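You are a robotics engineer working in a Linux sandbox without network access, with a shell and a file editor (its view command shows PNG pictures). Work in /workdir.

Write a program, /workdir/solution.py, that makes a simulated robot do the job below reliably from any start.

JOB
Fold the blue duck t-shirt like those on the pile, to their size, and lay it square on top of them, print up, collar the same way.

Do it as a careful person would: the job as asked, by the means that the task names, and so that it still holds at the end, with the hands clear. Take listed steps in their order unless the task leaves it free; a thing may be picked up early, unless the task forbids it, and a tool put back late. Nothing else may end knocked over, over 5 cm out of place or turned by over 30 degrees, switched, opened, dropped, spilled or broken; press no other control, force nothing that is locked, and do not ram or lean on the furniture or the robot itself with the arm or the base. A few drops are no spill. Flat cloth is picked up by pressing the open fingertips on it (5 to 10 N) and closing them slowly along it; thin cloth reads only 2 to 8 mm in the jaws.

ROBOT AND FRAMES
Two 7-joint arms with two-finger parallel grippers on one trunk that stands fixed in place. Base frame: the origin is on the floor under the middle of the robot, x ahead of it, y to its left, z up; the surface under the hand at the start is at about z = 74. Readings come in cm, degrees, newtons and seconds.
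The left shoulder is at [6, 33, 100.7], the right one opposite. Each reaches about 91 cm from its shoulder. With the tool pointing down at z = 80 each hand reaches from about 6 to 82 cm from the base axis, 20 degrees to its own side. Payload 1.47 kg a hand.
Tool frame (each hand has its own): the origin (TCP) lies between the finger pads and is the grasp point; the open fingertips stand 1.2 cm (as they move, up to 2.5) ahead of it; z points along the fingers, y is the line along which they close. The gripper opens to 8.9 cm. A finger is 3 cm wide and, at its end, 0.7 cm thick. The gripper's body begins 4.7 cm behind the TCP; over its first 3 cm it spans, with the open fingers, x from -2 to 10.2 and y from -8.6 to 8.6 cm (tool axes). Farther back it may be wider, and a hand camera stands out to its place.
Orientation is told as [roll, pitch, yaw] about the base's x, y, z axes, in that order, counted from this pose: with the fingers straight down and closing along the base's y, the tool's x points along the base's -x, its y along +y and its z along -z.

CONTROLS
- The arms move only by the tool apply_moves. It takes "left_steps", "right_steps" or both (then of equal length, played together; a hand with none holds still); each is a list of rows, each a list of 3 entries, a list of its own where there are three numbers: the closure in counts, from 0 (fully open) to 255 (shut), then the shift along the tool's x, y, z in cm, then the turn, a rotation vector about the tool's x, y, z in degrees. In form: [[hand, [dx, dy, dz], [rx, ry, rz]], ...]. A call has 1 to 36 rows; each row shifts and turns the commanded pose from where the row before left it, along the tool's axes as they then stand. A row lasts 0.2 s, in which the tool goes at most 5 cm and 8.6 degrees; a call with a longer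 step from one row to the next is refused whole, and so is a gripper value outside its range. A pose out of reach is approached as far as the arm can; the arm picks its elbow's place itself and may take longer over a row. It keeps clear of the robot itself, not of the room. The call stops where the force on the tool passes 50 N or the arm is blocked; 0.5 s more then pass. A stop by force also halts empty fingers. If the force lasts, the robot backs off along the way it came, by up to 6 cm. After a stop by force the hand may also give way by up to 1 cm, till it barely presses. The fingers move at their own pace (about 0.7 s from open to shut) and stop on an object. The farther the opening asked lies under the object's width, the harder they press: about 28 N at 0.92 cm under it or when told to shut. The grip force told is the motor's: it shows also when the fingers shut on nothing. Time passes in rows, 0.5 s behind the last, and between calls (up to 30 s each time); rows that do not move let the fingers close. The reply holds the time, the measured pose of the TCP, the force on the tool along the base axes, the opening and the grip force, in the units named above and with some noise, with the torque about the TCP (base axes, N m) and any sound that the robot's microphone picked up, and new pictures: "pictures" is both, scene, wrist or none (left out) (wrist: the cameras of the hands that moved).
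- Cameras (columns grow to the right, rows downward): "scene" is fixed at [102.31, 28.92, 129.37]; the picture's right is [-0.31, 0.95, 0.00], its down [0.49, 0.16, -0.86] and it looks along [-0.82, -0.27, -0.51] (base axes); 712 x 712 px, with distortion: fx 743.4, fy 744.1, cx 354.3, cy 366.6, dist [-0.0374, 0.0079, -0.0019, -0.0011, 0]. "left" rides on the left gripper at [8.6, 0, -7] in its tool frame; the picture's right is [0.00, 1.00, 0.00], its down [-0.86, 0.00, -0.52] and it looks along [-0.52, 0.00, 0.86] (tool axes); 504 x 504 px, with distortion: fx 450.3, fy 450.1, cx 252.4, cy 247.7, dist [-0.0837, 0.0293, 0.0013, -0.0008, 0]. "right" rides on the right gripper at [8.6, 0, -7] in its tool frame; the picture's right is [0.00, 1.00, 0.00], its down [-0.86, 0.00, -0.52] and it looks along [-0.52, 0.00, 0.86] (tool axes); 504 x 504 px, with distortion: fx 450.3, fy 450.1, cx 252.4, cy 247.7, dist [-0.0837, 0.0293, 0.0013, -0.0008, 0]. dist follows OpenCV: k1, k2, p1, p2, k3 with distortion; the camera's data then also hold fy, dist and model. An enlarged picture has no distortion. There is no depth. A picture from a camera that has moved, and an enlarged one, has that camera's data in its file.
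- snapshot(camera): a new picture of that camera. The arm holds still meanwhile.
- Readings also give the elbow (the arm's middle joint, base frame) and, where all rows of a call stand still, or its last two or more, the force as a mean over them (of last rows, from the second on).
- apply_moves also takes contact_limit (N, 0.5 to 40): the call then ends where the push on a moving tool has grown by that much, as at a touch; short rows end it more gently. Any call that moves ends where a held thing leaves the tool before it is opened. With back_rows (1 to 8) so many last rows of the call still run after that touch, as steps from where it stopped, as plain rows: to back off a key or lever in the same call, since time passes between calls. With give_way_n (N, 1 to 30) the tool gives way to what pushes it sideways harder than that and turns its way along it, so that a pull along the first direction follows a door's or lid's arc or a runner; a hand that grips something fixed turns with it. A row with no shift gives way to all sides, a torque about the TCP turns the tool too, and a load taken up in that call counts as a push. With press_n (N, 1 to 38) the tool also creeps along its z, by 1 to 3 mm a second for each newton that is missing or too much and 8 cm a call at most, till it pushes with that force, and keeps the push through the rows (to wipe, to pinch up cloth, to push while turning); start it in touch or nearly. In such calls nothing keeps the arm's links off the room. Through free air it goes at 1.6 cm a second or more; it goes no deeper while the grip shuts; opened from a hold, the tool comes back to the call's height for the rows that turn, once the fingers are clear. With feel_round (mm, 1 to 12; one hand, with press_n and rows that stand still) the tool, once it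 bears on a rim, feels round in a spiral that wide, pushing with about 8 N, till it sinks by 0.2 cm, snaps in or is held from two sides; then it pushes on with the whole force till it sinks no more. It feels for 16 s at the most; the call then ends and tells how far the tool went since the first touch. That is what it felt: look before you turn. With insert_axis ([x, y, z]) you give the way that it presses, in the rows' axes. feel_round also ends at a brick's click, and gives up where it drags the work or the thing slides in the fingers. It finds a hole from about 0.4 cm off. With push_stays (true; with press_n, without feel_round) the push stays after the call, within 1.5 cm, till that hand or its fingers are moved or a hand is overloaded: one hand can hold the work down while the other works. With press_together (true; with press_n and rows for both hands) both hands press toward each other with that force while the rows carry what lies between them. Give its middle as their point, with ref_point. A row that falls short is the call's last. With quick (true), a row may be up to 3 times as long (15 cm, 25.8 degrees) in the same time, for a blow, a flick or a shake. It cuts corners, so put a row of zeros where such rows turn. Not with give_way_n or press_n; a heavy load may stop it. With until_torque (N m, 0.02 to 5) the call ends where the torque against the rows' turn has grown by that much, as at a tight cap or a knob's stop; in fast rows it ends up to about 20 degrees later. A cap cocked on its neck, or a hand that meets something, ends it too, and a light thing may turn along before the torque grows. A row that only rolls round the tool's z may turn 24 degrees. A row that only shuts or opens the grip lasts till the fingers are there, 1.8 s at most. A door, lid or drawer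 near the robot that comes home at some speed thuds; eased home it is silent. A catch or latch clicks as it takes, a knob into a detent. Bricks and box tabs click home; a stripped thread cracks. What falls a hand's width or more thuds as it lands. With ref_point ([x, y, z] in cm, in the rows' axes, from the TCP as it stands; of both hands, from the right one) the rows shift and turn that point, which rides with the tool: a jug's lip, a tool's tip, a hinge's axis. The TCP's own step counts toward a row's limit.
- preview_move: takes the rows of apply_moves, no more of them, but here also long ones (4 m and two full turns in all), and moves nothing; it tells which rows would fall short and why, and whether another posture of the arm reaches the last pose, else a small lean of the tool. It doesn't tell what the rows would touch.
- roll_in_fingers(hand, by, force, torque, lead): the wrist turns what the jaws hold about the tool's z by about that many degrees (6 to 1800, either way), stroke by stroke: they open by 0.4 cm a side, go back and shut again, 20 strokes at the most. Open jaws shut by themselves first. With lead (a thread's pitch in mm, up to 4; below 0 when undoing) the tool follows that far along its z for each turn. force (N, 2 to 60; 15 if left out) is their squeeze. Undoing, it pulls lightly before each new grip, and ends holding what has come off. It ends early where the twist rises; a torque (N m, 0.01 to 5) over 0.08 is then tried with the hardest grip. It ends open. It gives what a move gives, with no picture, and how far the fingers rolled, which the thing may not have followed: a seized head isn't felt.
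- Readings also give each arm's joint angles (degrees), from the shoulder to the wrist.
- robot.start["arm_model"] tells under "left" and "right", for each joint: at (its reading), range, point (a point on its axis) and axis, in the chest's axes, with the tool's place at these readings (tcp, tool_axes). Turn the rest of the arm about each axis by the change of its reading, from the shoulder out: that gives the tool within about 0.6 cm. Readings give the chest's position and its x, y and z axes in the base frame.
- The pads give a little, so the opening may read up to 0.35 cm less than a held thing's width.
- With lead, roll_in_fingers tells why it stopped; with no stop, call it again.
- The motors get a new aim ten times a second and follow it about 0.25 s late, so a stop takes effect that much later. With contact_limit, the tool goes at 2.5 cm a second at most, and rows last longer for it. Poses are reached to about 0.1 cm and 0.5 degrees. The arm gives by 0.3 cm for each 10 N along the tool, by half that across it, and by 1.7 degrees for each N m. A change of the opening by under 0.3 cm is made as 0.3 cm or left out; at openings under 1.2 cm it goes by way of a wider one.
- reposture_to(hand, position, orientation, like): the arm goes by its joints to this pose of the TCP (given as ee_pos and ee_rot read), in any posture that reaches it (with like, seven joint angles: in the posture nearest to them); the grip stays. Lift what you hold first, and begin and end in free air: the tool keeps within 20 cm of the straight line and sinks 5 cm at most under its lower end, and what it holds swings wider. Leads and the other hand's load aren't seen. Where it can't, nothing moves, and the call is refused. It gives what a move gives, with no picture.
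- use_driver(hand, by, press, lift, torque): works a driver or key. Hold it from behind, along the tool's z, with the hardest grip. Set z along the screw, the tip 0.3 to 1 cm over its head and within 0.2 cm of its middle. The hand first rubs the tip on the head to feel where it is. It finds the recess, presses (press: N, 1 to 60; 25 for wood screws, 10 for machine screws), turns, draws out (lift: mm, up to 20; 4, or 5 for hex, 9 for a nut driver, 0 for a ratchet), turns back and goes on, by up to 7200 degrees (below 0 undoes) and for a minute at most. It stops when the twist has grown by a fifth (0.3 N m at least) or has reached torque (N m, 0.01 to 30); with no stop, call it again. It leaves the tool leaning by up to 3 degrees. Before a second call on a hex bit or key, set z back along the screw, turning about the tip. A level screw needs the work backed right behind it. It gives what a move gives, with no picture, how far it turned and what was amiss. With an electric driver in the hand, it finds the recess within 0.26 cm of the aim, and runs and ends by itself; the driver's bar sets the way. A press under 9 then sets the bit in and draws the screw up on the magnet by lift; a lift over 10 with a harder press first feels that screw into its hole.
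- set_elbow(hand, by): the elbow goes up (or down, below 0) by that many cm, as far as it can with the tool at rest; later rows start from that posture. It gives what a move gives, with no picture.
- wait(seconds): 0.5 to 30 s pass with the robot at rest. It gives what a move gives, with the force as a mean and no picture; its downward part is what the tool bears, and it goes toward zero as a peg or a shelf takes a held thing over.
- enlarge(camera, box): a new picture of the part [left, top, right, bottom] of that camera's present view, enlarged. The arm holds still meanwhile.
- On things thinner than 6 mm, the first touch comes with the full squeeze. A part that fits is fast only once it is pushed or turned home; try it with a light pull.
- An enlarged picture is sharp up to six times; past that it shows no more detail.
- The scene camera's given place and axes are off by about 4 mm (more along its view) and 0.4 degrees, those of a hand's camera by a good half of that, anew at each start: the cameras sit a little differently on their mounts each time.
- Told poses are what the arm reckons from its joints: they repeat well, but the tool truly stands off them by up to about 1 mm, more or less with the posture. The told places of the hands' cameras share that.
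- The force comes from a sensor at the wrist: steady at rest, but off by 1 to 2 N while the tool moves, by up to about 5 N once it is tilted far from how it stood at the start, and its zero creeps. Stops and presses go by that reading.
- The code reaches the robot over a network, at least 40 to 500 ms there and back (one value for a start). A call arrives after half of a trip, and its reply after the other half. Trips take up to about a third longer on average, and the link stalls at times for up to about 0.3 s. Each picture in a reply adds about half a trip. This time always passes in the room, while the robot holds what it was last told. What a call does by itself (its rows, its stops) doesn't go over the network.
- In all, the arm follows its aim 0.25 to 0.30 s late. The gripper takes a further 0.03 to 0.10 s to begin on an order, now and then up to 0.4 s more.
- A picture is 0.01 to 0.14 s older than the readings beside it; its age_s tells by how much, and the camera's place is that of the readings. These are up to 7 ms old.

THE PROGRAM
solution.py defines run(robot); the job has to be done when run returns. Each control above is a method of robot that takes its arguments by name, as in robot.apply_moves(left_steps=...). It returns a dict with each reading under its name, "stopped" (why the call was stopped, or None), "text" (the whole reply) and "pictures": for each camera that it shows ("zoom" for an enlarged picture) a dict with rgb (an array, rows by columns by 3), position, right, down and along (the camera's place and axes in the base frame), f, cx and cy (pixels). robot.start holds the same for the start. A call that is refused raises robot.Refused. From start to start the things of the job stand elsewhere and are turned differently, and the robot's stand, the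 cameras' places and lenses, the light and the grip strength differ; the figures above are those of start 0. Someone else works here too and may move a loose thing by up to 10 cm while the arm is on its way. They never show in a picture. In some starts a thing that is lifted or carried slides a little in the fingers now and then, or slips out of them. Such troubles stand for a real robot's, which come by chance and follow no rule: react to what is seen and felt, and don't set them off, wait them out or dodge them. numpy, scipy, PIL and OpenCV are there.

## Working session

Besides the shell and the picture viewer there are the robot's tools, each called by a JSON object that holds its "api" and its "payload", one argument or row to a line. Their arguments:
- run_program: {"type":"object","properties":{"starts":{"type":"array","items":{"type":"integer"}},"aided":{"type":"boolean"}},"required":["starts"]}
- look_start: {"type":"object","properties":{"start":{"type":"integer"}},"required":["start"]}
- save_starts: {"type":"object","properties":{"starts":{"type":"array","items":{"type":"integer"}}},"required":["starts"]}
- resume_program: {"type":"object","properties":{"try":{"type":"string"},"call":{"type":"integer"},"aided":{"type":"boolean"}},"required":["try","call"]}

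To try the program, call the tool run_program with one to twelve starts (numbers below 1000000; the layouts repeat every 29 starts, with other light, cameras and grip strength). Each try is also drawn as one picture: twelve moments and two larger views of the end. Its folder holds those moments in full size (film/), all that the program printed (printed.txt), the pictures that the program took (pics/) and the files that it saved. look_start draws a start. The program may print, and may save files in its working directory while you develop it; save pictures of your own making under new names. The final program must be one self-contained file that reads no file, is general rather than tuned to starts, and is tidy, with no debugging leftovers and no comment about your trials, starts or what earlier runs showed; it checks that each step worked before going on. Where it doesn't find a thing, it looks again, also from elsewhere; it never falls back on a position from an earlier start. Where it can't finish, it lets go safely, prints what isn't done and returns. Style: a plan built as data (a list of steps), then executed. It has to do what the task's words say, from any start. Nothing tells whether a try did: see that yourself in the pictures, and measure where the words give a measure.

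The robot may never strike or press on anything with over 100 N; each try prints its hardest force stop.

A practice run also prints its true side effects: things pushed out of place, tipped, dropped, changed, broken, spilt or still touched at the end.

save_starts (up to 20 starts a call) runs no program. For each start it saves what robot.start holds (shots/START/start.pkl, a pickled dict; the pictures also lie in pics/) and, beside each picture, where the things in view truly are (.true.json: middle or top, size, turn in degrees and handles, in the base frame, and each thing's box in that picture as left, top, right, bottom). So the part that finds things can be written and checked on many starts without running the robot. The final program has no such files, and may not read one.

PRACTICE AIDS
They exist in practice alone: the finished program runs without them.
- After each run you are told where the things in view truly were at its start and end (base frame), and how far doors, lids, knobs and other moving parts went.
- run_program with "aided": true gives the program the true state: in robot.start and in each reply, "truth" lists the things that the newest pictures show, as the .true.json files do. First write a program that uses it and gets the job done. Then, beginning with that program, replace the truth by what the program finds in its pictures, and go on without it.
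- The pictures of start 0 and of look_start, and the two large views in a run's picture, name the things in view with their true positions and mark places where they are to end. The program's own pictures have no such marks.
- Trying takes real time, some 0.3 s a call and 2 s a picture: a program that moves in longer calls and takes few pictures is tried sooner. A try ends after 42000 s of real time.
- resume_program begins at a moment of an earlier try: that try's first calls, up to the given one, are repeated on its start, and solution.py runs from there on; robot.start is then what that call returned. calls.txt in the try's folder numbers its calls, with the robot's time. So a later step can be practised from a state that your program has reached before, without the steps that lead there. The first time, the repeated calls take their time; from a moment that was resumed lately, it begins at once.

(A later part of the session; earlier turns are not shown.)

View /workdir/tmp/a.png

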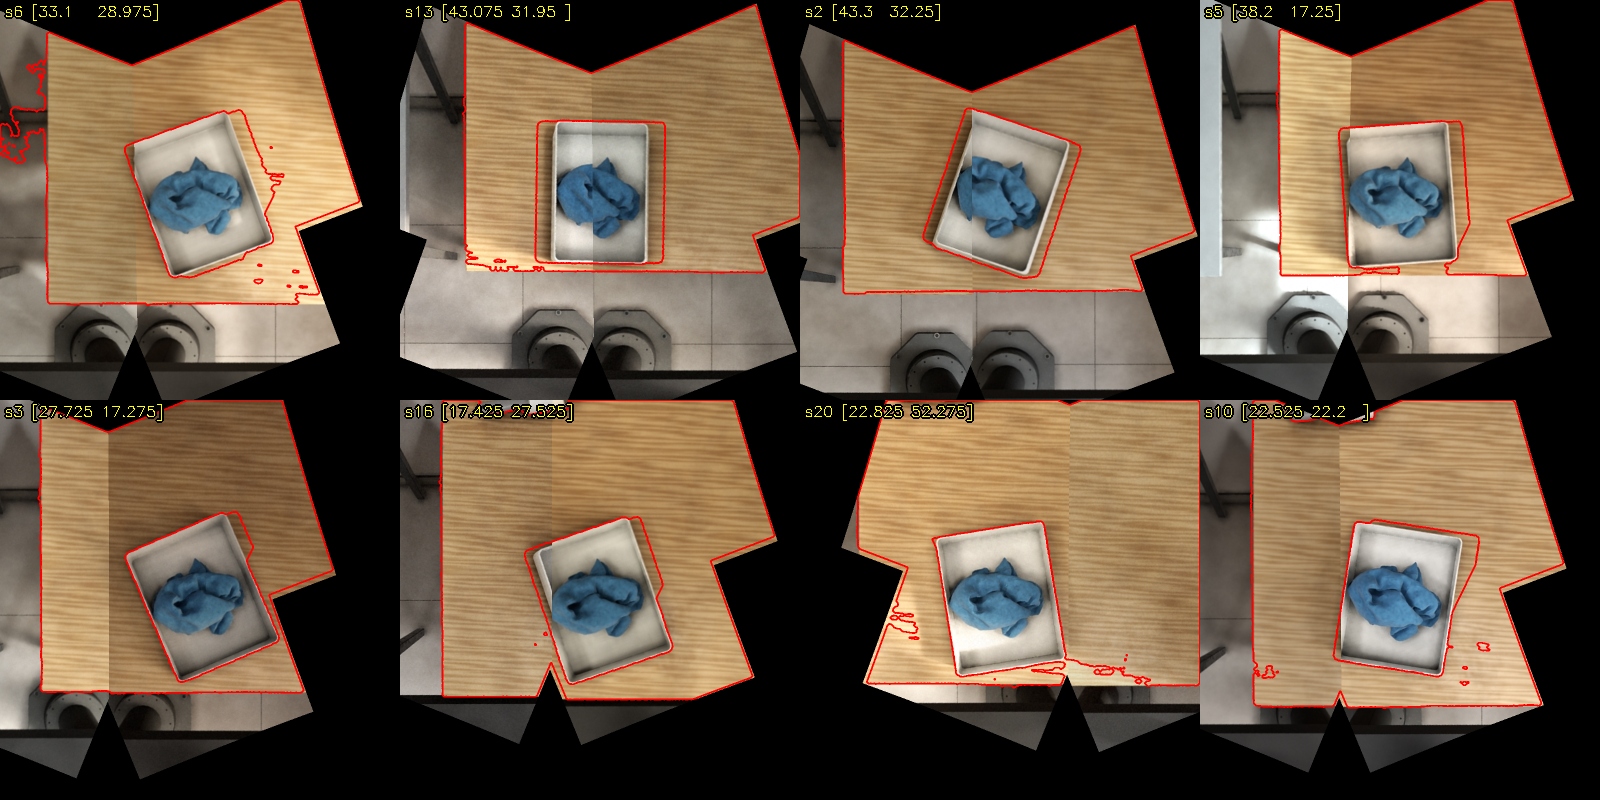

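```bash
cd /workdir; ls; wc -l dev/*.py solution.py; cat dev/p1.py
```

```text
dev
dev_b1
pics
runs
shots
solution.py
start0
tmp
tools
    46 dev/air.py
    31 dev/e2.py
    36 dev/e3.py
    56 dev/e4.py
    71 dev/e5.py
    55 dev/e6.py
    37 dev/e7.py
    68 dev/e8.py
    42 dev/k1.py
   232 dev/lib.py
   385 dev/p1.py
   244 dev/p2.py
   643 dev/p3.py
  1272 solution.py
  3218 total
"""Fold the blue duck t-shirt and lay it square on the pile.

The tray is slid aside to make room. The shirt is passed from corner to corner until its neck
shows, laid flat by the shoulders, folded at the sides and in half, and carried to the pile.
Then the tray goes back. Lengths are in cm, angles in degrees, places in the base frame.
"""
import re
from collections import namedtuple
from contextlib import suppress
from itertools import product

import cv2
import numpy as np
from scipy import ndimage
from scipy.spatial.transform import Rotation
import sys, time  # dev
T0 = time.time()  # dev
def log(*a):  # dev
    with open('log.txt', 'a') as f: print(*[np.round(x, 1).tolist() if isinstance(x, (np.ndarray, float)) else x for x in a], file=f)  # dev

HANDS = ('left', 'right')
OTHER = {'left': 'right', 'right': 'left'}
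SIDE = {'left': 1, 'right': -1}
SHOULDER = {'left': np.array([6.0, 33.0, 100.7]), 'right': np.array([6.0, -33.0, 100.7])}
DOWN = np.diag([-1.0, 1.0, -1.0])   # the tool's axes with the fingers straight down
OPEN = 8.9                          # widest opening
TIP = 2.45                          # from the TCP to the shut fingertips
UPRIGHT = np.zeros(2)
PPC = 8                             # pixels per cm in views from above

TRAY_SIZE = np.array([25.0, 32.0])
TRAY_HEIGHT = 6.5
BODY_WIDTH, BODY_LENGTH, NECK_WIDTH = 31.5, 42.5, 10.5
TOLERANCE = 2.5


class Setback(Exception):
    """A step did not have the result that it should have."""


class OutOfReach(Setback):
    """A step cannot be begun from where the shirt lies."""


# ---------------------------------------------------------------- plane geometry

def norm(v):
    return np.linalg.norm(v, axis=-1)


def unit(v):
    return np.asarray(v, float) / max(norm(v), 1e-9)


def heading(v):
    return np.degrees(np.arctan2(v[..., 1], v[..., 0]))


def towards(angle):
    return np.stack([np.cos(np.radians(angle)), np.sin(np.radians(angle))], -1)


def frame(angle):
    """Rows: the direction of that heading and the one to its left."""
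    return towards(np.array([angle, angle + 90.0]))


def wrap(angle, period=360.0):
    return (angle + period / 2) % period - period / 2


def excess(value, limit):
    return np.maximum(value - limit, 0.0)


# ---------------------------------------------------------------- tool poses
# A pose is [x, y, z, yaw, lean x, lean y]. The fingers close across the yaw's heading; the lean
# points the way the fingertips do, and its length is their angle from straight down.

def axes_of(pose):
    pose = np.asarray(pose, float)
    zero = np.zeros(pose.shape[:-1])
    lean = Rotation.from_rotvec(np.stack([pose[..., 5], -pose[..., 4], zero], -1), degrees=True)
    yaw = Rotation.from_rotvec(np.stack([zero, zero, pose[..., 3]], -1), degrees=True)
    return (lean * yaw).as_matrix() @ DOWN


def fingers(lean):
    """Direction of the fingers at a lean."""
    lean = np.radians(lean)
    angle = norm(lean)[..., None]
    return np.concatenate([lean * np.sinc(angle / np.pi), -np.cos(angle)], -1)


def outward(hand, point):
    return unit(np.asarray(point[:2]) - SHOULDER[hand][:2])


def radius(hand, point):
    return norm(np.asarray(point[:2]) - SHOULDER[hand][:2])


def easy_yaws(hand, point, yaw):
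    """The two equivalent yaws that lie within the wrist's range, the more central one first."""
    middle = heading(outward(hand, point)) + 180 * SIDE[hand]
    turn = wrap(yaw - middle, 180)
    return middle + turn, middle + turn - np.copysign(180, turn)


def lean_to_reach(hand, tips, lean, way, most):
    """Adds to a lean, along a direction, until the wrist is within the arm's reach."""
    leans = lean + np.arange(0, most + 1, 2.0)[:, None] * way
    along = fingers(leans)
    wrist = tips - (24.7 + TIP) * along - SHOULDER[hand]
    ahead = (wrist * along).sum(1)
    span = np.hypot(ahead, norm(wrist - along * ahead[:, None]) - 7.6)
    return leans[np.argmin(excess(span, 61.5))]


def tips_at(hand, point, z, yaw=None, lean=UPRIGHT):
    """Pose with the shut fingertips at a place, leaning outward as far as the reach asks."""
    tips = np.array([point[0], point[1], z])
    if yaw is None:
        yaw = heading(outward(hand, tips)) + 180 * SIDE[hand]
    lean = lean_to_reach(hand, tips, lean, outward(hand, tips), 80)
    return np.concatenate([tips - TIP * fingers(lean), [yaw], lean])


def view_pose(hand, point, z, target):
    """Pose with the TCP as near a place as it gets, and the hand's camera looking at a target."""
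    out, farthest = outward(hand, point), 14 + np.sqrt(61 ** 2 - (z - 83.4) ** 2)
    point = SHOULDER[hand][:2] + out * np.clip(radius(hand, point), 38, farthest)
    pose = np.r_[point, z, heading(out) + 180 * SIDE[hand], out * 31]
    for _ in range(6):
        axes = axes_of(pose)
        miss = unit(target - pose[:3] - axes @ [8.6, 0, -7]) - axes @ [-0.52, 0, 0.86]
        pose[4:] += np.degrees(miss[:2])
    return pose


def touching(point, z, yaw, lean, opening):
    """Pose with the fingertips about a point and their lowest corner at a height."""
    pose = np.r_[point, 0.0, yaw, lean]
    axes = axes_of(pose)
    length = np.sqrt(5.5 ** 2 - (opening / 2 - 0.92) ** 2) - 3.0
    pose[:2] -= axes[:2, 2] * length
    pose[2] = z + np.abs(axes[2]) @ [1.1, opening / 2 + 0.7, length]
    return pose


def hover(hand, pose, z):
    """A pose in free air over another one, drawn back toward the hand's own side."""
    back = outward(hand, pose) * np.clip(radius(hand, pose) - 45, 0, 12)
    return tips_at(hand, pose[:2] - back + [0, 5 * SIDE[hand]], z, pose[3])


def elbow_up(hand, pose):
    """Joint angles near which the arm stands upright in the plane through a pose."""
    bearing = heading(outward(hand, pose))
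    return np.array([-SIDE[hand] * bearing, 0, 0, 110, 0, 55, SIDE[hand] * (pose[3] - bearing) - 180])


def shifted(poses, across=UPRIGHT, up=0.0):
    return {hand: pose + np.r_[across, up, 0, 0, 0] for hand, pose in poses.items()}


# ---------------------------------------------------------------- the arms

# A straight move of the named hands: opening in cm (None keeps it), longest row, fewest rows.
Leg = namedtuple('Leg', 'poses opening step rows', defaults=(None, 4.8, 1))


class Chain:
    """Kinematics of one arm, for many postures at once."""

    def __init__(self, model, chest):
        self.zero, self.limits = np.radians(model['at']), np.radians(model['range'])
        self.points = np.array(model['point']) + chest
        self.axes = np.array(model['axis']) / norm(model['axis'])[:, None]
        self.tcp = np.array(model['tcp']) + chest
        self.tool = Rotation.from_matrix(np.transpose(model['tool_axes'])).as_matrix()

    def forward(self, joints):
        turn, shift = np.tile(np.eye(3), (len(joints), 1, 1)), np.zeros((len(joints), 3))
        points, axes = [], []
        for point, axis, angle in zip(self.points, self.axes, (joints - self.zero).T):
            points.append(turn @ point + shift)
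            axes.append(turn @ axis)
            turn = turn @ Rotation.from_rotvec(angle[:, None] * axis).as_matrix()
            shift = points[-1] - turn @ point
        return turn @ self.tcp + shift, turn @ self.tool, np.stack(points, 1), np.stack(axes, 1)

    def follow(self, joints, poses):
        """Least joint motion toward the poses; gives the joints, the miss and balls on the arm."""
        goal = axes_of(poses)
        for last in (False, False, True):
            tcp, tool, points, axes = self.forward(joints)
            twist = Rotation.from_matrix(goal @ tool.transpose(0, 2, 1)).as_rotvec()
            miss = np.concatenate([(poses[:, :3] - tcp) / 100, twist], 1)
            if last:
                return joints, norm(miss) * 100, self.balls(tcp, tool, points, axes)
            rates = np.concatenate([np.cross(axes, tcp[:, None] - points) / 100, axes], 2)
            square = rates.transpose(0, 2, 1) @ rates + 1e-4 * np.eye(6)
            change = (rates @ np.linalg.solve(square, miss[..., None]))[..., 0]
            joints = np.clip(joints + np.clip(change, -0.5, 0.5), *self.limits.T)

    @staticmethod
    def balls(tcp, tool, points, axes):
        def on_tool(*offset):
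            return tcp + tool @ np.array(offset)
        wrist = points[:, 4]
        way = np.sign(((wrist - points[:, 3]) * axes[:, 4]).sum(1))[:, None]
        crook = wrist - 22 * way * axes[:, 4]
        links = [(points[:, 0], points[:, 2], 5.5, 4), (points[:, 3], crook, 5.5, 2),
                 (crook, wrist, 4.8, 4), (on_tool(0, 0, -24.7), on_tool(0, 0, -9), 4.6, 4),
                 (on_tool(0, -4, -6), on_tool(0, 4, -6), 2.4, 2),
                 (on_tool(8.6, 0, -8), on_tool(5, 0, -10), 2.6, 2)]
        balls = [(a + (b - a) * t, size) for a, b, size, n in links for t in np.linspace(0, 1, n)]
        return np.stack([middle for middle, _ in balls], 1), np.array([size for _, size in balls])


class Arms:
    """Moves both hands along legs, and tells beforehand how well a way suits the arms."""

    def __init__(self, robot):
        self.robot, self.reply = robot, robot.start
        chest = np.array(robot.start['chest position'])
        self.chains = {hand: Chain(robot.start['arm_model'][hand], chest) for hand in HANDS}
        self.aim = {hand: self.measured(hand) for hand in HANDS}
        self.opening = dict.fromkeys(HANDS, OPEN)

    def measured(self, hand, near_yaw=None):
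        place = np.array(self.reply[hand + '_ee_pos'])
        turn = Rotation.from_euler('xyz', self.reply[hand + '_ee_rot'], degrees=True)
        along = turn.apply([0, 0, -1])
        lean = unit(along[:2]) * np.degrees(np.arccos(np.clip(-along[2], -1, 1)))
        level = Rotation.from_rotvec([-lean[1], lean[0], 0], degrees=True) * turn
        if near_yaw is None:
            last_joint = self.reply[hand + '_joint angles'][6]
            near_yaw = heading(outward(hand, place)) + SIDE[hand] * (last_joint + 175)
        return np.r_[place, near_yaw + wrap(heading(level.apply([1, 0, 0])) - near_yaw), lean]

    def track(self, legs):
        """Cuts legs into rows, each row given as a leg of its own."""
        at, rows = dict(self.aim), []
        for leg in legs:
            turn = 7.5 if leg.step <= 5 else 18.0
            moves = {hand: pose - at[hand] for hand, pose in leg.poses.items()}
            need = [max(norm(d[:3]) / leg.step, norm(d[3:]) / turn) for d in moves.values()]
            count = int(np.ceil(max(leg.rows, *need) - 1e-6))
            rows += [Leg({hand: at[hand] + d * (i + 1) / count for hand, d in moves.items()},
                         leg.opening, leg.step) for i in range(count)]
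            at.update(leg.poses)
        return rows

    def go(self, legs, **options):
        """Plays the legs. Where a row falls short, the rest goes on from where the hands are."""
        rows, shortfalls = self.track(legs), 0
        while rows:
            part, rows = rows[:36], rows[36:]
            steps = {hand: [] for hand in HANDS if any(hand in row.poses for row in part)}
            openings = []
            for row in part:
                if row.opening is not None:
                    self.opening.update(dict.fromkeys(row.poses, row.opening))
                openings.append(dict(self.opening))
                for hand in steps:
                    a, b = self.aim[hand], row.poses.get(hand, self.aim[hand])
                    back = axes_of(a).T
                    turn = Rotation.from_matrix(back @ axes_of(b)).as_rotvec(degrees=True)
                    steps[hand].append([int(round(255 * (1 - self.opening[hand] / OPEN))),
                                        (back @ (b[:3] - a[:3])).tolist(), turn.tolist()])
                    self.aim[hand] = b
            quick = {'quick': True} if any(row.step > 5 for row in part) else {}
            self.reply = self.robot.apply_moves(
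                **{hand + '_steps': steps[hand] for hand in steps}, **quick, **options)
            self.say()  # dev
            short = re.search(r'out of reach.*?row (\d+)', self.reply['text'])
            if short or self.reply['stopped']:
                done = min(int(short.group(1)), len(part)) if short else 0
                for hand in steps:
                    near = part[done - 1].poses.get(hand, self.aim[hand])[3] if short else None
                    self.aim[hand] = self.measured(hand, near)
                if self.reply['stopped']:
                    if 'contact_limit' in options:
                        return
                    raise Setback('a move was stopped: %s' % self.reply['stopped'])
                shortfalls += 1
                self.opening = openings[done - 1]
                if shortfalls > 4:
                    raise Setback('a move was out of reach')
                rows = self.track(part[done:] + rows)

    def say(self, tag=''):  # dev
        r = self.reply  # dev
        f = lambda v: '[' + ' '.join(f'{x:.1f}' for x in v) + ']'  # dev
        log(f"  {tag} t={r['time']} real={time.time() - T0:.0f}", r['stopped'] or '', *[f"{h[0].upper()} {f(r[h + '_ee_pos'])} Fz{r[h + '_wrist_force'][2]:.0f} o={r[h + '_opening']} j{np.round(r[h + '_joint angles']).astype(int)}" for h in HANDS])  # dev
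        for l in r['text'].split('\n'):  # dev
            if not l.startswith(('time', 'left_', 'right_', 'chest', 'left joints', 'right joints')): log('    ', l[:220])  # dev

    def settle(self, poses):
        """Brings the hands to poses in free air with the elbows up, whichever can go first."""
        waiting, refusals = list(poses), 0
        while waiting and refusals < 2:
            hand = waiting.pop(0)
            turn = Rotation.from_matrix(axes_of(poses[hand]) @ DOWN).as_euler('xyz', degrees=True)
            try:
                self.reply = self.robot.reposture_to(
                    hand=hand, position=poses[hand][:3].tolist(), orientation=turn.tolist(),
                    like=elbow_up(hand, poses[hand]).tolist())
                self.aim[hand] = self.measured(hand)
                self.say('settle')  # dev
            except self.robot.Refused:
                log('refused', hand, poses[hand], sys.exc_info()[1])  # dev
                refusals += 1
                waiting.append(hand)
        if waiting:
            self.go([Leg({hand: poses[hand] for hand in waiting})])

    def holding(self):
        return [hand for hand in HANDS
                if self.opening[hand] == 0 and self.reply[hand + '_opening'] > 0.12]

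    def check_hold(self, hands):
        if set(hands) - set(self.holding()):
            raise Setback('the fingers hold nothing')

    def picture(self, camera):
        return self.robot.snapshot(camera=camera)['pictures'][camera]

    def strain(self, ways, floor):
        """How near each way takes the arms to their limits; its first leg is where they settle."""
        joints, at, worst = {}, {}, 0.0
        for hand, chain in self.chains.items():
            at[hand] = np.array([way[0].poses.get(hand, self.aim[hand]) for way in ways])
            joints[hand] = np.radians([elbow_up(hand, pose) for pose in at[hand]])
            for _ in range(3):
                joints[hand] = chain.follow(joints[hand], at[hand])[0]
        for legs in zip(*ways):
            moves = {hand: np.array([leg.poses.get(hand, a) for leg, a in zip(legs, at[hand])])
                     - at[hand] for hand in HANDS}
            parts = int(1 + max(max(norm(d[:, :3]).max() / 5, norm(d[:, 3:]).max() / 12)
                                for d in moves.values()))
            for _ in range(parts):
                faults, balls = [], {}
                for hand, chain in self.chains.items():
                    at[hand] = at[hand] + moves[hand] / parts
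                    before = joints[hand]
                    joints[hand], miss, balls[hand] = chain.follow(before, at[hand])
                    middles, sizes = balls[hand]
                    room = np.minimum(joints[hand] - chain.limits[:, 0],
                                      chain.limits[:, 1] - joints[hand]).min(1)
                    post = middles[:, 9:] - SHOULDER[hand]
                    post[..., 2] = excess(post[..., 2], 0)
                    faults += [6 * excess(miss, 0.8), excess(14, np.degrees(room)) / 2,
                               excess(32, np.degrees(joints[hand][:, 3])) / 3,
                               excess(np.degrees(abs(joints[hand] - before)).max(1), 18) / 5,
                               excess(5, np.degrees(joints[hand][:, 5])) / 10,
                               3 * excess(floor(middles) + 1 + sizes, middles[..., 2]).max(1),
                               2 * excess(10, (norm(post) - sizes[9:]).min(1))]
                (a, a_size), (b, b_size) = balls.values()
                gap = (norm(a[:, :, None] - b[:, None]) - a_size[:, None] - b_size).min((1, 2))
                worst = np.maximum(worst, faults + [excess(6, gap) + 4 * excess(2.5, gap)])
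        self.worst = worst  # dev
        return worst.sum(0)

    def choose(self, options, build, floor):
        """Rehearses the cheapest options (cost, arguments of build...) and gives the best one."""
        options = sorted(options, key=lambda option: option[0])
        best_cost, best = np.inf, None
        for first in range(0, min(len(options), 720), 120):
            batch = options[first:first + 120]
            if batch[0][0] > best_cost - 3:
                break
            ways = [sum(build(*option[1:]), []) for option in batch]
            costs = self.strain(ways, floor) + [option[0] for option in batch]
            if costs.min() < best_cost:
                best_cost, best = costs.min(), batch[costs.argmin()]
                why = {int(k): round(float(v), 1) for k, v in enumerate(self.worst[:, costs.argmin()]) if v > 0.3}  # dev
        if best: log('choose', build.__qualname__.split('.')[1], len(options), first, 'cost', float(best[0]), 'strain', float(best_cost - best[0]), why, *best[1:])  # dev
        if best is None or best_cost - best[0] > 30:
            raise OutOfReach('the arms cannot reach that')
        return best[1:]
```

```bash
cd /workdir; cat dev/p2.py
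```

```text
# ---------------------------------------------------------------- pictures

def project(picture, points):
    offset = points - picture['position']
    depth = offset @ picture['along']
    x, y = (offset @ picture[axis] / np.maximum(depth, 1e-3) for axis in ('right', 'down'))
    r2 = x * x + y * y
    k1, k2, p1, p2, k3 = picture.get('dist', np.zeros(5))
    gain = 1 + r2 * (k1 + r2 * (k2 + r2 * k3))
    u = picture['f'] * (x * gain + 2 * p1 * x * y + p2 * (r2 + 2 * x * x)) + picture['cx']
    v = picture.get('fy', picture['f']) * (y * gain + p1 * (r2 + 2 * y * y) + 2 * p2 * x * y)
    return np.where((depth < 1) | (r2 > 1.2), -1e4, u), v + picture['cy']


def colours(picture):
    """Masks of wood, blue, yellow and green, judged against the wood's colour in that picture."""
    r, g, b = np.moveaxis(cv2.GaussianBlur(picture['rgb'], (0, 0), 0.7) + 1.0, -1, 0)
    warm = (r > g) & (b < 0.75 * r) & (b < 0.88 * g) & (r > 50)
    shades = np.stack([(g - b) / np.maximum(r - b, 1), b / g, b / r])
    hue, pale, cool = np.median(shades[:, warm], 1) if warm.mean() > 0.02 else (0.56, 0.68, 0.54)
    yellow = warm & (shades[0] > hue + 0.11) & (shades[1] < 0.86 * pale)
    return {'wood': (b / r < 0.5 * (cool + 0.88)) & (r > g) & (r > 30),
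            'blue': (b - r > 0.22 * b + 4) & (b > 0.9 * g),
            'yellow': ndimage.binary_opening(yellow, iterations=2),
            'green': (g > 1.08 * r) & (g > 1.2 * b) & (g > 30)}


class TopView:
    """The colour masks of a hand camera's picture, laid out on a level square about a middle."""

    def __init__(self, picture, middle, half, z):
        self.corner = np.asarray(middle, float) - half
        steps = np.arange(2 * half * PPC) / PPC
        x, y = np.meshgrid(*(self.corner[:, None] + steps), indexing='ij')
        u, v = np.float32(project(picture, np.stack([x, y, np.full_like(x, z)], -1)))
        rows, columns = picture['rgb'].shape[:2]
        own_fingers = (v > 0.6 * rows) & (abs(u - columns / 2) > 0.29 * columns)
        self.seen = (u > 1) & (u < columns - 2) & (v > 1) & (v < rows - 2) & ~own_fingers
        self.masks = {name: cv2.remap(np.float32(mask), u, v, cv2.INTER_LINEAR) * self.seen
                      for name, mask in colours(picture).items()}

    def places(self, mask):
        return self.corner + np.argwhere(mask) / PPC

    def sample(self, image, places):
        index = np.round((places - self.corner) * PPC).astype(int)
        index = np.clip(index, 0, len(image) - 1)
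        return image[index[..., 0], index[..., 1]]


def largest(mask):
    labels, count = ndimage.label(mask)
    return labels == 1 + np.argmax(np.bincount(labels.ravel())[1:]) if count else mask


# The outline runs anticlockwise in steps of STRIDE; duck holds the places where the print shows.
Cloth = namedtuple('Cloth', 'outline middle area duck whole')
STRIDE = 0.25


def find_cloth(pictures, middle, z, colour='blue', half=44):
    """The garment of that colour as one or two pictures show it from above, or None."""
    views = [TopView(picture, middle, half, z) for picture in pictures]
    layers = [np.stack([np.maximum(view.masks[colour], view.masks['yellow']),
                        view.masks['yellow'], view.masks[colour], view.seen]) for view in views]
    if len(layers) == 2:
        a, b = (layer[:, ::2, ::2] for layer in layers)

        def misfit(shift):
            cloth, seen = np.roll(b[[0, 3]], shift, (1, 2))
            return (abs(a[0] - cloth) * a[3] * seen).sum() + norm(shift)
        shift = np.array(min(product(range(-4, 5), repeat=2), key=misfit))
        layers = [np.roll(layers[0], -shift, (1, 2)), np.roll(layers[1], shift, (1, 2))]
    cloth, duck, plain, seen = np.sum(layers, 0)
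    mask = cv2.GaussianBlur(cloth / np.maximum(seen, 1), (0, 0), 1.0) > 0.5
    mask = ndimage.binary_closing(mask, iterations=PPC // 2)
    labels, count = ndimage.label(mask)
    weights = ndimage.sum(plain / np.maximum(seen, 1), labels, range(1, count + 1))
    if count == 0 or weights.max() < 25 * PPC ** 2:
        return None
    mask = ndimage.binary_fill_holes(labels == 1 + np.argmax(weights))
    contours = cv2.findContours(np.uint8(mask), cv2.RETR_EXTERNAL, cv2.CHAIN_APPROX_NONE)[0]
    points = views[0].corner + max(contours, key=len)[:, 0, ::-1] / PPC
    if cv2.contourArea(np.float32(points), True) < 0:
        points = points[::-1]
    points = ndimage.gaussian_filter1d(points, 1.2, axis=0, mode='wrap')
    along = np.r_[0, np.cumsum(norm(np.diff(points, axis=0)))]
    marks = np.arange(0, along[-1], STRIDE)
    outline = np.stack([np.interp(marks, along, axis) for axis in points.T], 1)
    hidden = ndimage.binary_dilation(seen == 0, iterations=3, border_value=1)
    return Cloth(outline, views[0].places(mask).mean(0), mask.sum() / PPC ** 2,
                 views[0].places(mask & (duck > 0.5 * seen)), not (mask & hidden).any())


def find_height(pictures, middle, z, colour):
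    """How high a garment's print lies, from two pictures of it; z is a first guess."""
    ducks = [find_cloth([picture], middle, z, colour).duck.mean(0) for picture in pictures]
    slopes = [(picture['position'][:2] - duck) / (picture['position'][2] - z)
              for picture, duck in zip(pictures, ducks)]
    parallax = slopes[0] - slopes[1]
    return z + (ducks[1] - ducks[0]) @ parallax / (parallax @ parallax)


def find_edges(pictures, inside, z):
    """The table's front edge (x) and left edge (y), going out from a place on it."""
    views = [TopView(picture, inside, 50, z) for picture in pictures]
    wood = sum(view.masks['wood'] for view in views) / np.maximum(sum(v.seen for v in views), 1)
    top = largest(ndimage.binary_opening(wood > 0.5, iterations=4))
    rows, columns = (np.flatnonzero(top.sum(axis) > 12 * PPC) for axis in (1, 0))
    if len(rows) == 0 or len(columns) == 0:
        raise Setback('the table is not in view')
    return views[0].corner + np.array([rows[0], columns[-1]]) / PPC


def find_tray(pictures, near, rim):
    """The tray's middle and the heading of its right wall's normal, from the rim's outer edge."""
    views = [TopView(picture, near, 42, rim) for picture in pictures]
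    normals = np.repeat(towards(np.arange(4) * 90.0), 12, 0)
    run = np.tile(np.linspace(-0.85, 0.85, 12), 4)[:, None]
    edge = (normals + run * normals[:, ::-1]) * TRAY_SIZE / 2
    best = np.r_[near, -90.0]
    for reach, spacing, swing, tick, band in ((14, 1.0, 90, 4, 1.0), (1.2, 0.2, 4, 0.5, 0.4)):
        offsets = np.arange(-reach, reach + 0.01, spacing)
        middles = best[:2] + np.array(list(product(offsets, offsets)))
        woods = [cv2.GaussianBlur(view.masks['wood'], (0, 0), band * PPC / 2) for view in views]
        fits = []
        for angle in best[2] + np.arange(-swing, swing, tick):
            points, out = middles[:, None] + edge @ frame(angle), normals @ frame(angle)
            score = 0.0
            for view, wood, picture in zip(views, woods, pictures):
                # A wall that faces the camera hides the wood beside its rim.
                clear = ((points - picture['position'][:2]) * out).sum(-1) > -1
                clear &= view.sample(view.seen, points - out * band)
                step = view.sample(wood, points + out * band) - view.sample(wood, points - out * band)
                score = score + (step * clear).mean(1)
            fits.append((score.max(), *middles[score.argmax()], angle))
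        score, *best = max(fits)
        best = np.array(best)
    log('tray', best, 'score', round(float(score), 2))  # dev
    if score < 0.15 * len(views):
        raise Setback('the tray is not in view')
    return np.r_[best[:2], wrap(best[2] + 90, 180) - 90]


# ---------------------------------------------------------------- reading an outline

# heading points from the body to the collar; ends are the outline's indices of the two corners.
Neck = namedtuple('Neck', 'misfit middle heading ends')
# bulge is how far anything sticks out of the rectangle, fill the share of it that is covered.
Box = namedtuple('Box', 'middle heading length width bulge fill')


def find_neck(cloth, shoulders=True):
    """The best notch between two sharp corners, with a sloping shoulder on either side."""
    points = cloth.outline
    count = len(points)
    turn = wrap(heading(np.roll(points, -4, 0) - points) - heading(points - np.roll(points, 4, 0)))
    corners = np.flatnonzero((turn > 25) & (turn == ndimage.maximum_filter1d(turn, 7, mode='wrap')))
    best = Neck(np.inf, None, None, None)
    for i, j in product(corners, corners):
        run, chord = (j - i) % count, norm(points[j] - points[i])
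        if run * STRIDE > 17 or not 7 < chord < 13:
            continue
        middle, angle = (points[i] + points[j]) / 2, heading(points[j] - points[i]) - 90
        up, across = frame(angle) @ (points[(i + np.arange(-32, run + 33)) % count] - middle).T
        shape = np.clip(1 - (2 * across[32:-32] / chord) ** 2, 0, 1) ** 0.8
        depth = -(up[32:-32] @ shape) / (shape @ shape)
        misfit = ((np.std(up[32:-32] + depth * shape) / 0.3) ** 2 + ((chord - NECK_WIDTH) / 1.5) ** 2
                  + (excess(1.2, depth) / 0.3) ** 2 + (excess(depth, 2.4) / 0.8) ** 2
                  + (excess(60, turn[[i, j]]) ** 2).sum() / 25 ** 2)
        for part, way in ((slice(24, None, -1), -1), (slice(-25, None), 1)) if shoulders else ():
            line = np.stack([across[part] * way, -up[part]], 1)
            slope = heading(line[-1] - line[0])
            misfit += min((excess(abs(slope - 27), 10) / 12) ** 2
                          + (np.std(line @ towards(slope + 90)) / 0.35) ** 2
                          + (excess(abs(line[0, 1] - 1.3), 0.6) / 0.5) ** 2, 5)
        if misfit < best.misfit:
            best = Neck(misfit, middle, angle, (i, j))
    return best


def cuts(points, stations):
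    """Where an outline crosses given values of its first coordinate: lowest and highest second."""
    near = abs(points[:, 0] - np.asarray(stations)[:, None]) < 0.4
    low = np.where(near, points[:, 1], np.inf).min(1)
    high = np.where(near, points[:, 1], -np.inf).max(1)
    return np.where(near.any(1), [low, high], 0.0)


def find_box(cloth, about):
    """The rectangle along a folded garment's sides, with its heading near a given one."""
    steps = np.roll(cloth.outline, -6, 0) - np.roll(cloth.outline, 6, 0)
    angle = about
    for window in (35, 15, 8):
        off = wrap(heading(steps) - angle, 90)
        angle += np.mean(off[abs(off) < window]) if (abs(off) < window).any() else 0
    points = cloth.outline @ frame(angle).T
    first, last = points.min(0), points.max(0)
    stations = first + np.linspace(0.15, 0.85, 15)[:, None] * (last - first)
    right, left = np.median(cuts(points, stations[:, 0]), 1)
    low = np.array([np.median(cuts(points[:, ::-1], stations[:, 1])[0]), right])
    high = np.array([np.percentile(points[:, 0], 99), left])
    return Box((low + high) / 2 @ frame(angle), angle, *(high - low),
               max(*(last - high), *(low - first)), cloth.area / np.prod(high - low))


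def find_hem(cloth, neck, front):
    """The hem's right and left corner if the shirt lies flat with its sleeves out, else None.

    What hangs over the table's front edge is left out of the measure.
    """
    def on_table(up, across):
        places = neck.middle + np.stack(np.broadcast_arrays(up, across), -1) @ frame(angle)
        return places[..., 0] > front + 1
    angle, down, half = neck.heading, -np.array([27.0, 30, 33, 36]), BODY_WIDTH / 2
    for _ in range(3):
        points = (cloth.outline - neck.middle) @ frame(angle).T
        sides = cuts(points, down)
        known = on_table(down, sides)
        if not known.any():
            return None
        middles = (sides + [[half], [-half]])[known]
        angle -= np.degrees(np.arctan2(middles.mean(), -down.mean()))
    across = middles.mean() + np.array([-12, -8, -4, 0, 4, 8, 12])
    ends = cuts(points[:, ::-1], across)[0]
    hem = on_table(ends, across)
    sleeves = points[(points[:, 0] > -23) & (points[:, 0] < -5), 1]
    log('flat', float(angle), 'skew', float(wrap(angle - neck.heading)), 'sides', sides, known.sum(), 'ends', ends, hem.sum(), 'sleeves', np.array([sleeves.min(), sleeves.max()]) if len(sleeves) else None)  # dev
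    if (hem.sum() < 3 or abs(ends[hem] + BODY_LENGTH).max() > 3.5
            or abs(middles - middles.mean()).max() > 1.8 or abs(wrap(angle - neck.heading)) > 15
            or any(side * sleeves[np.argmax(side * sleeves)] < half + 1
                   and on_table(-14, side * (half + 2)) for side in (-1, 1))):
        return None
    corners = middles.mean() + np.array([-half, half])
    line = np.polyfit(across[hem], ends[hem], 1)
    return neck.middle + np.stack([np.polyval(line, corners), corners], 1) @ frame(angle)


def find_tip(points, way):
    """The outline's farthest point in a direction, and the direction from there into the cloth."""
    tip = points[np.argmax(points @ way)]
    return tip, unit(unit(points[norm(points - tip) < 5].mean(0) - tip) - 0.3 * way)
```

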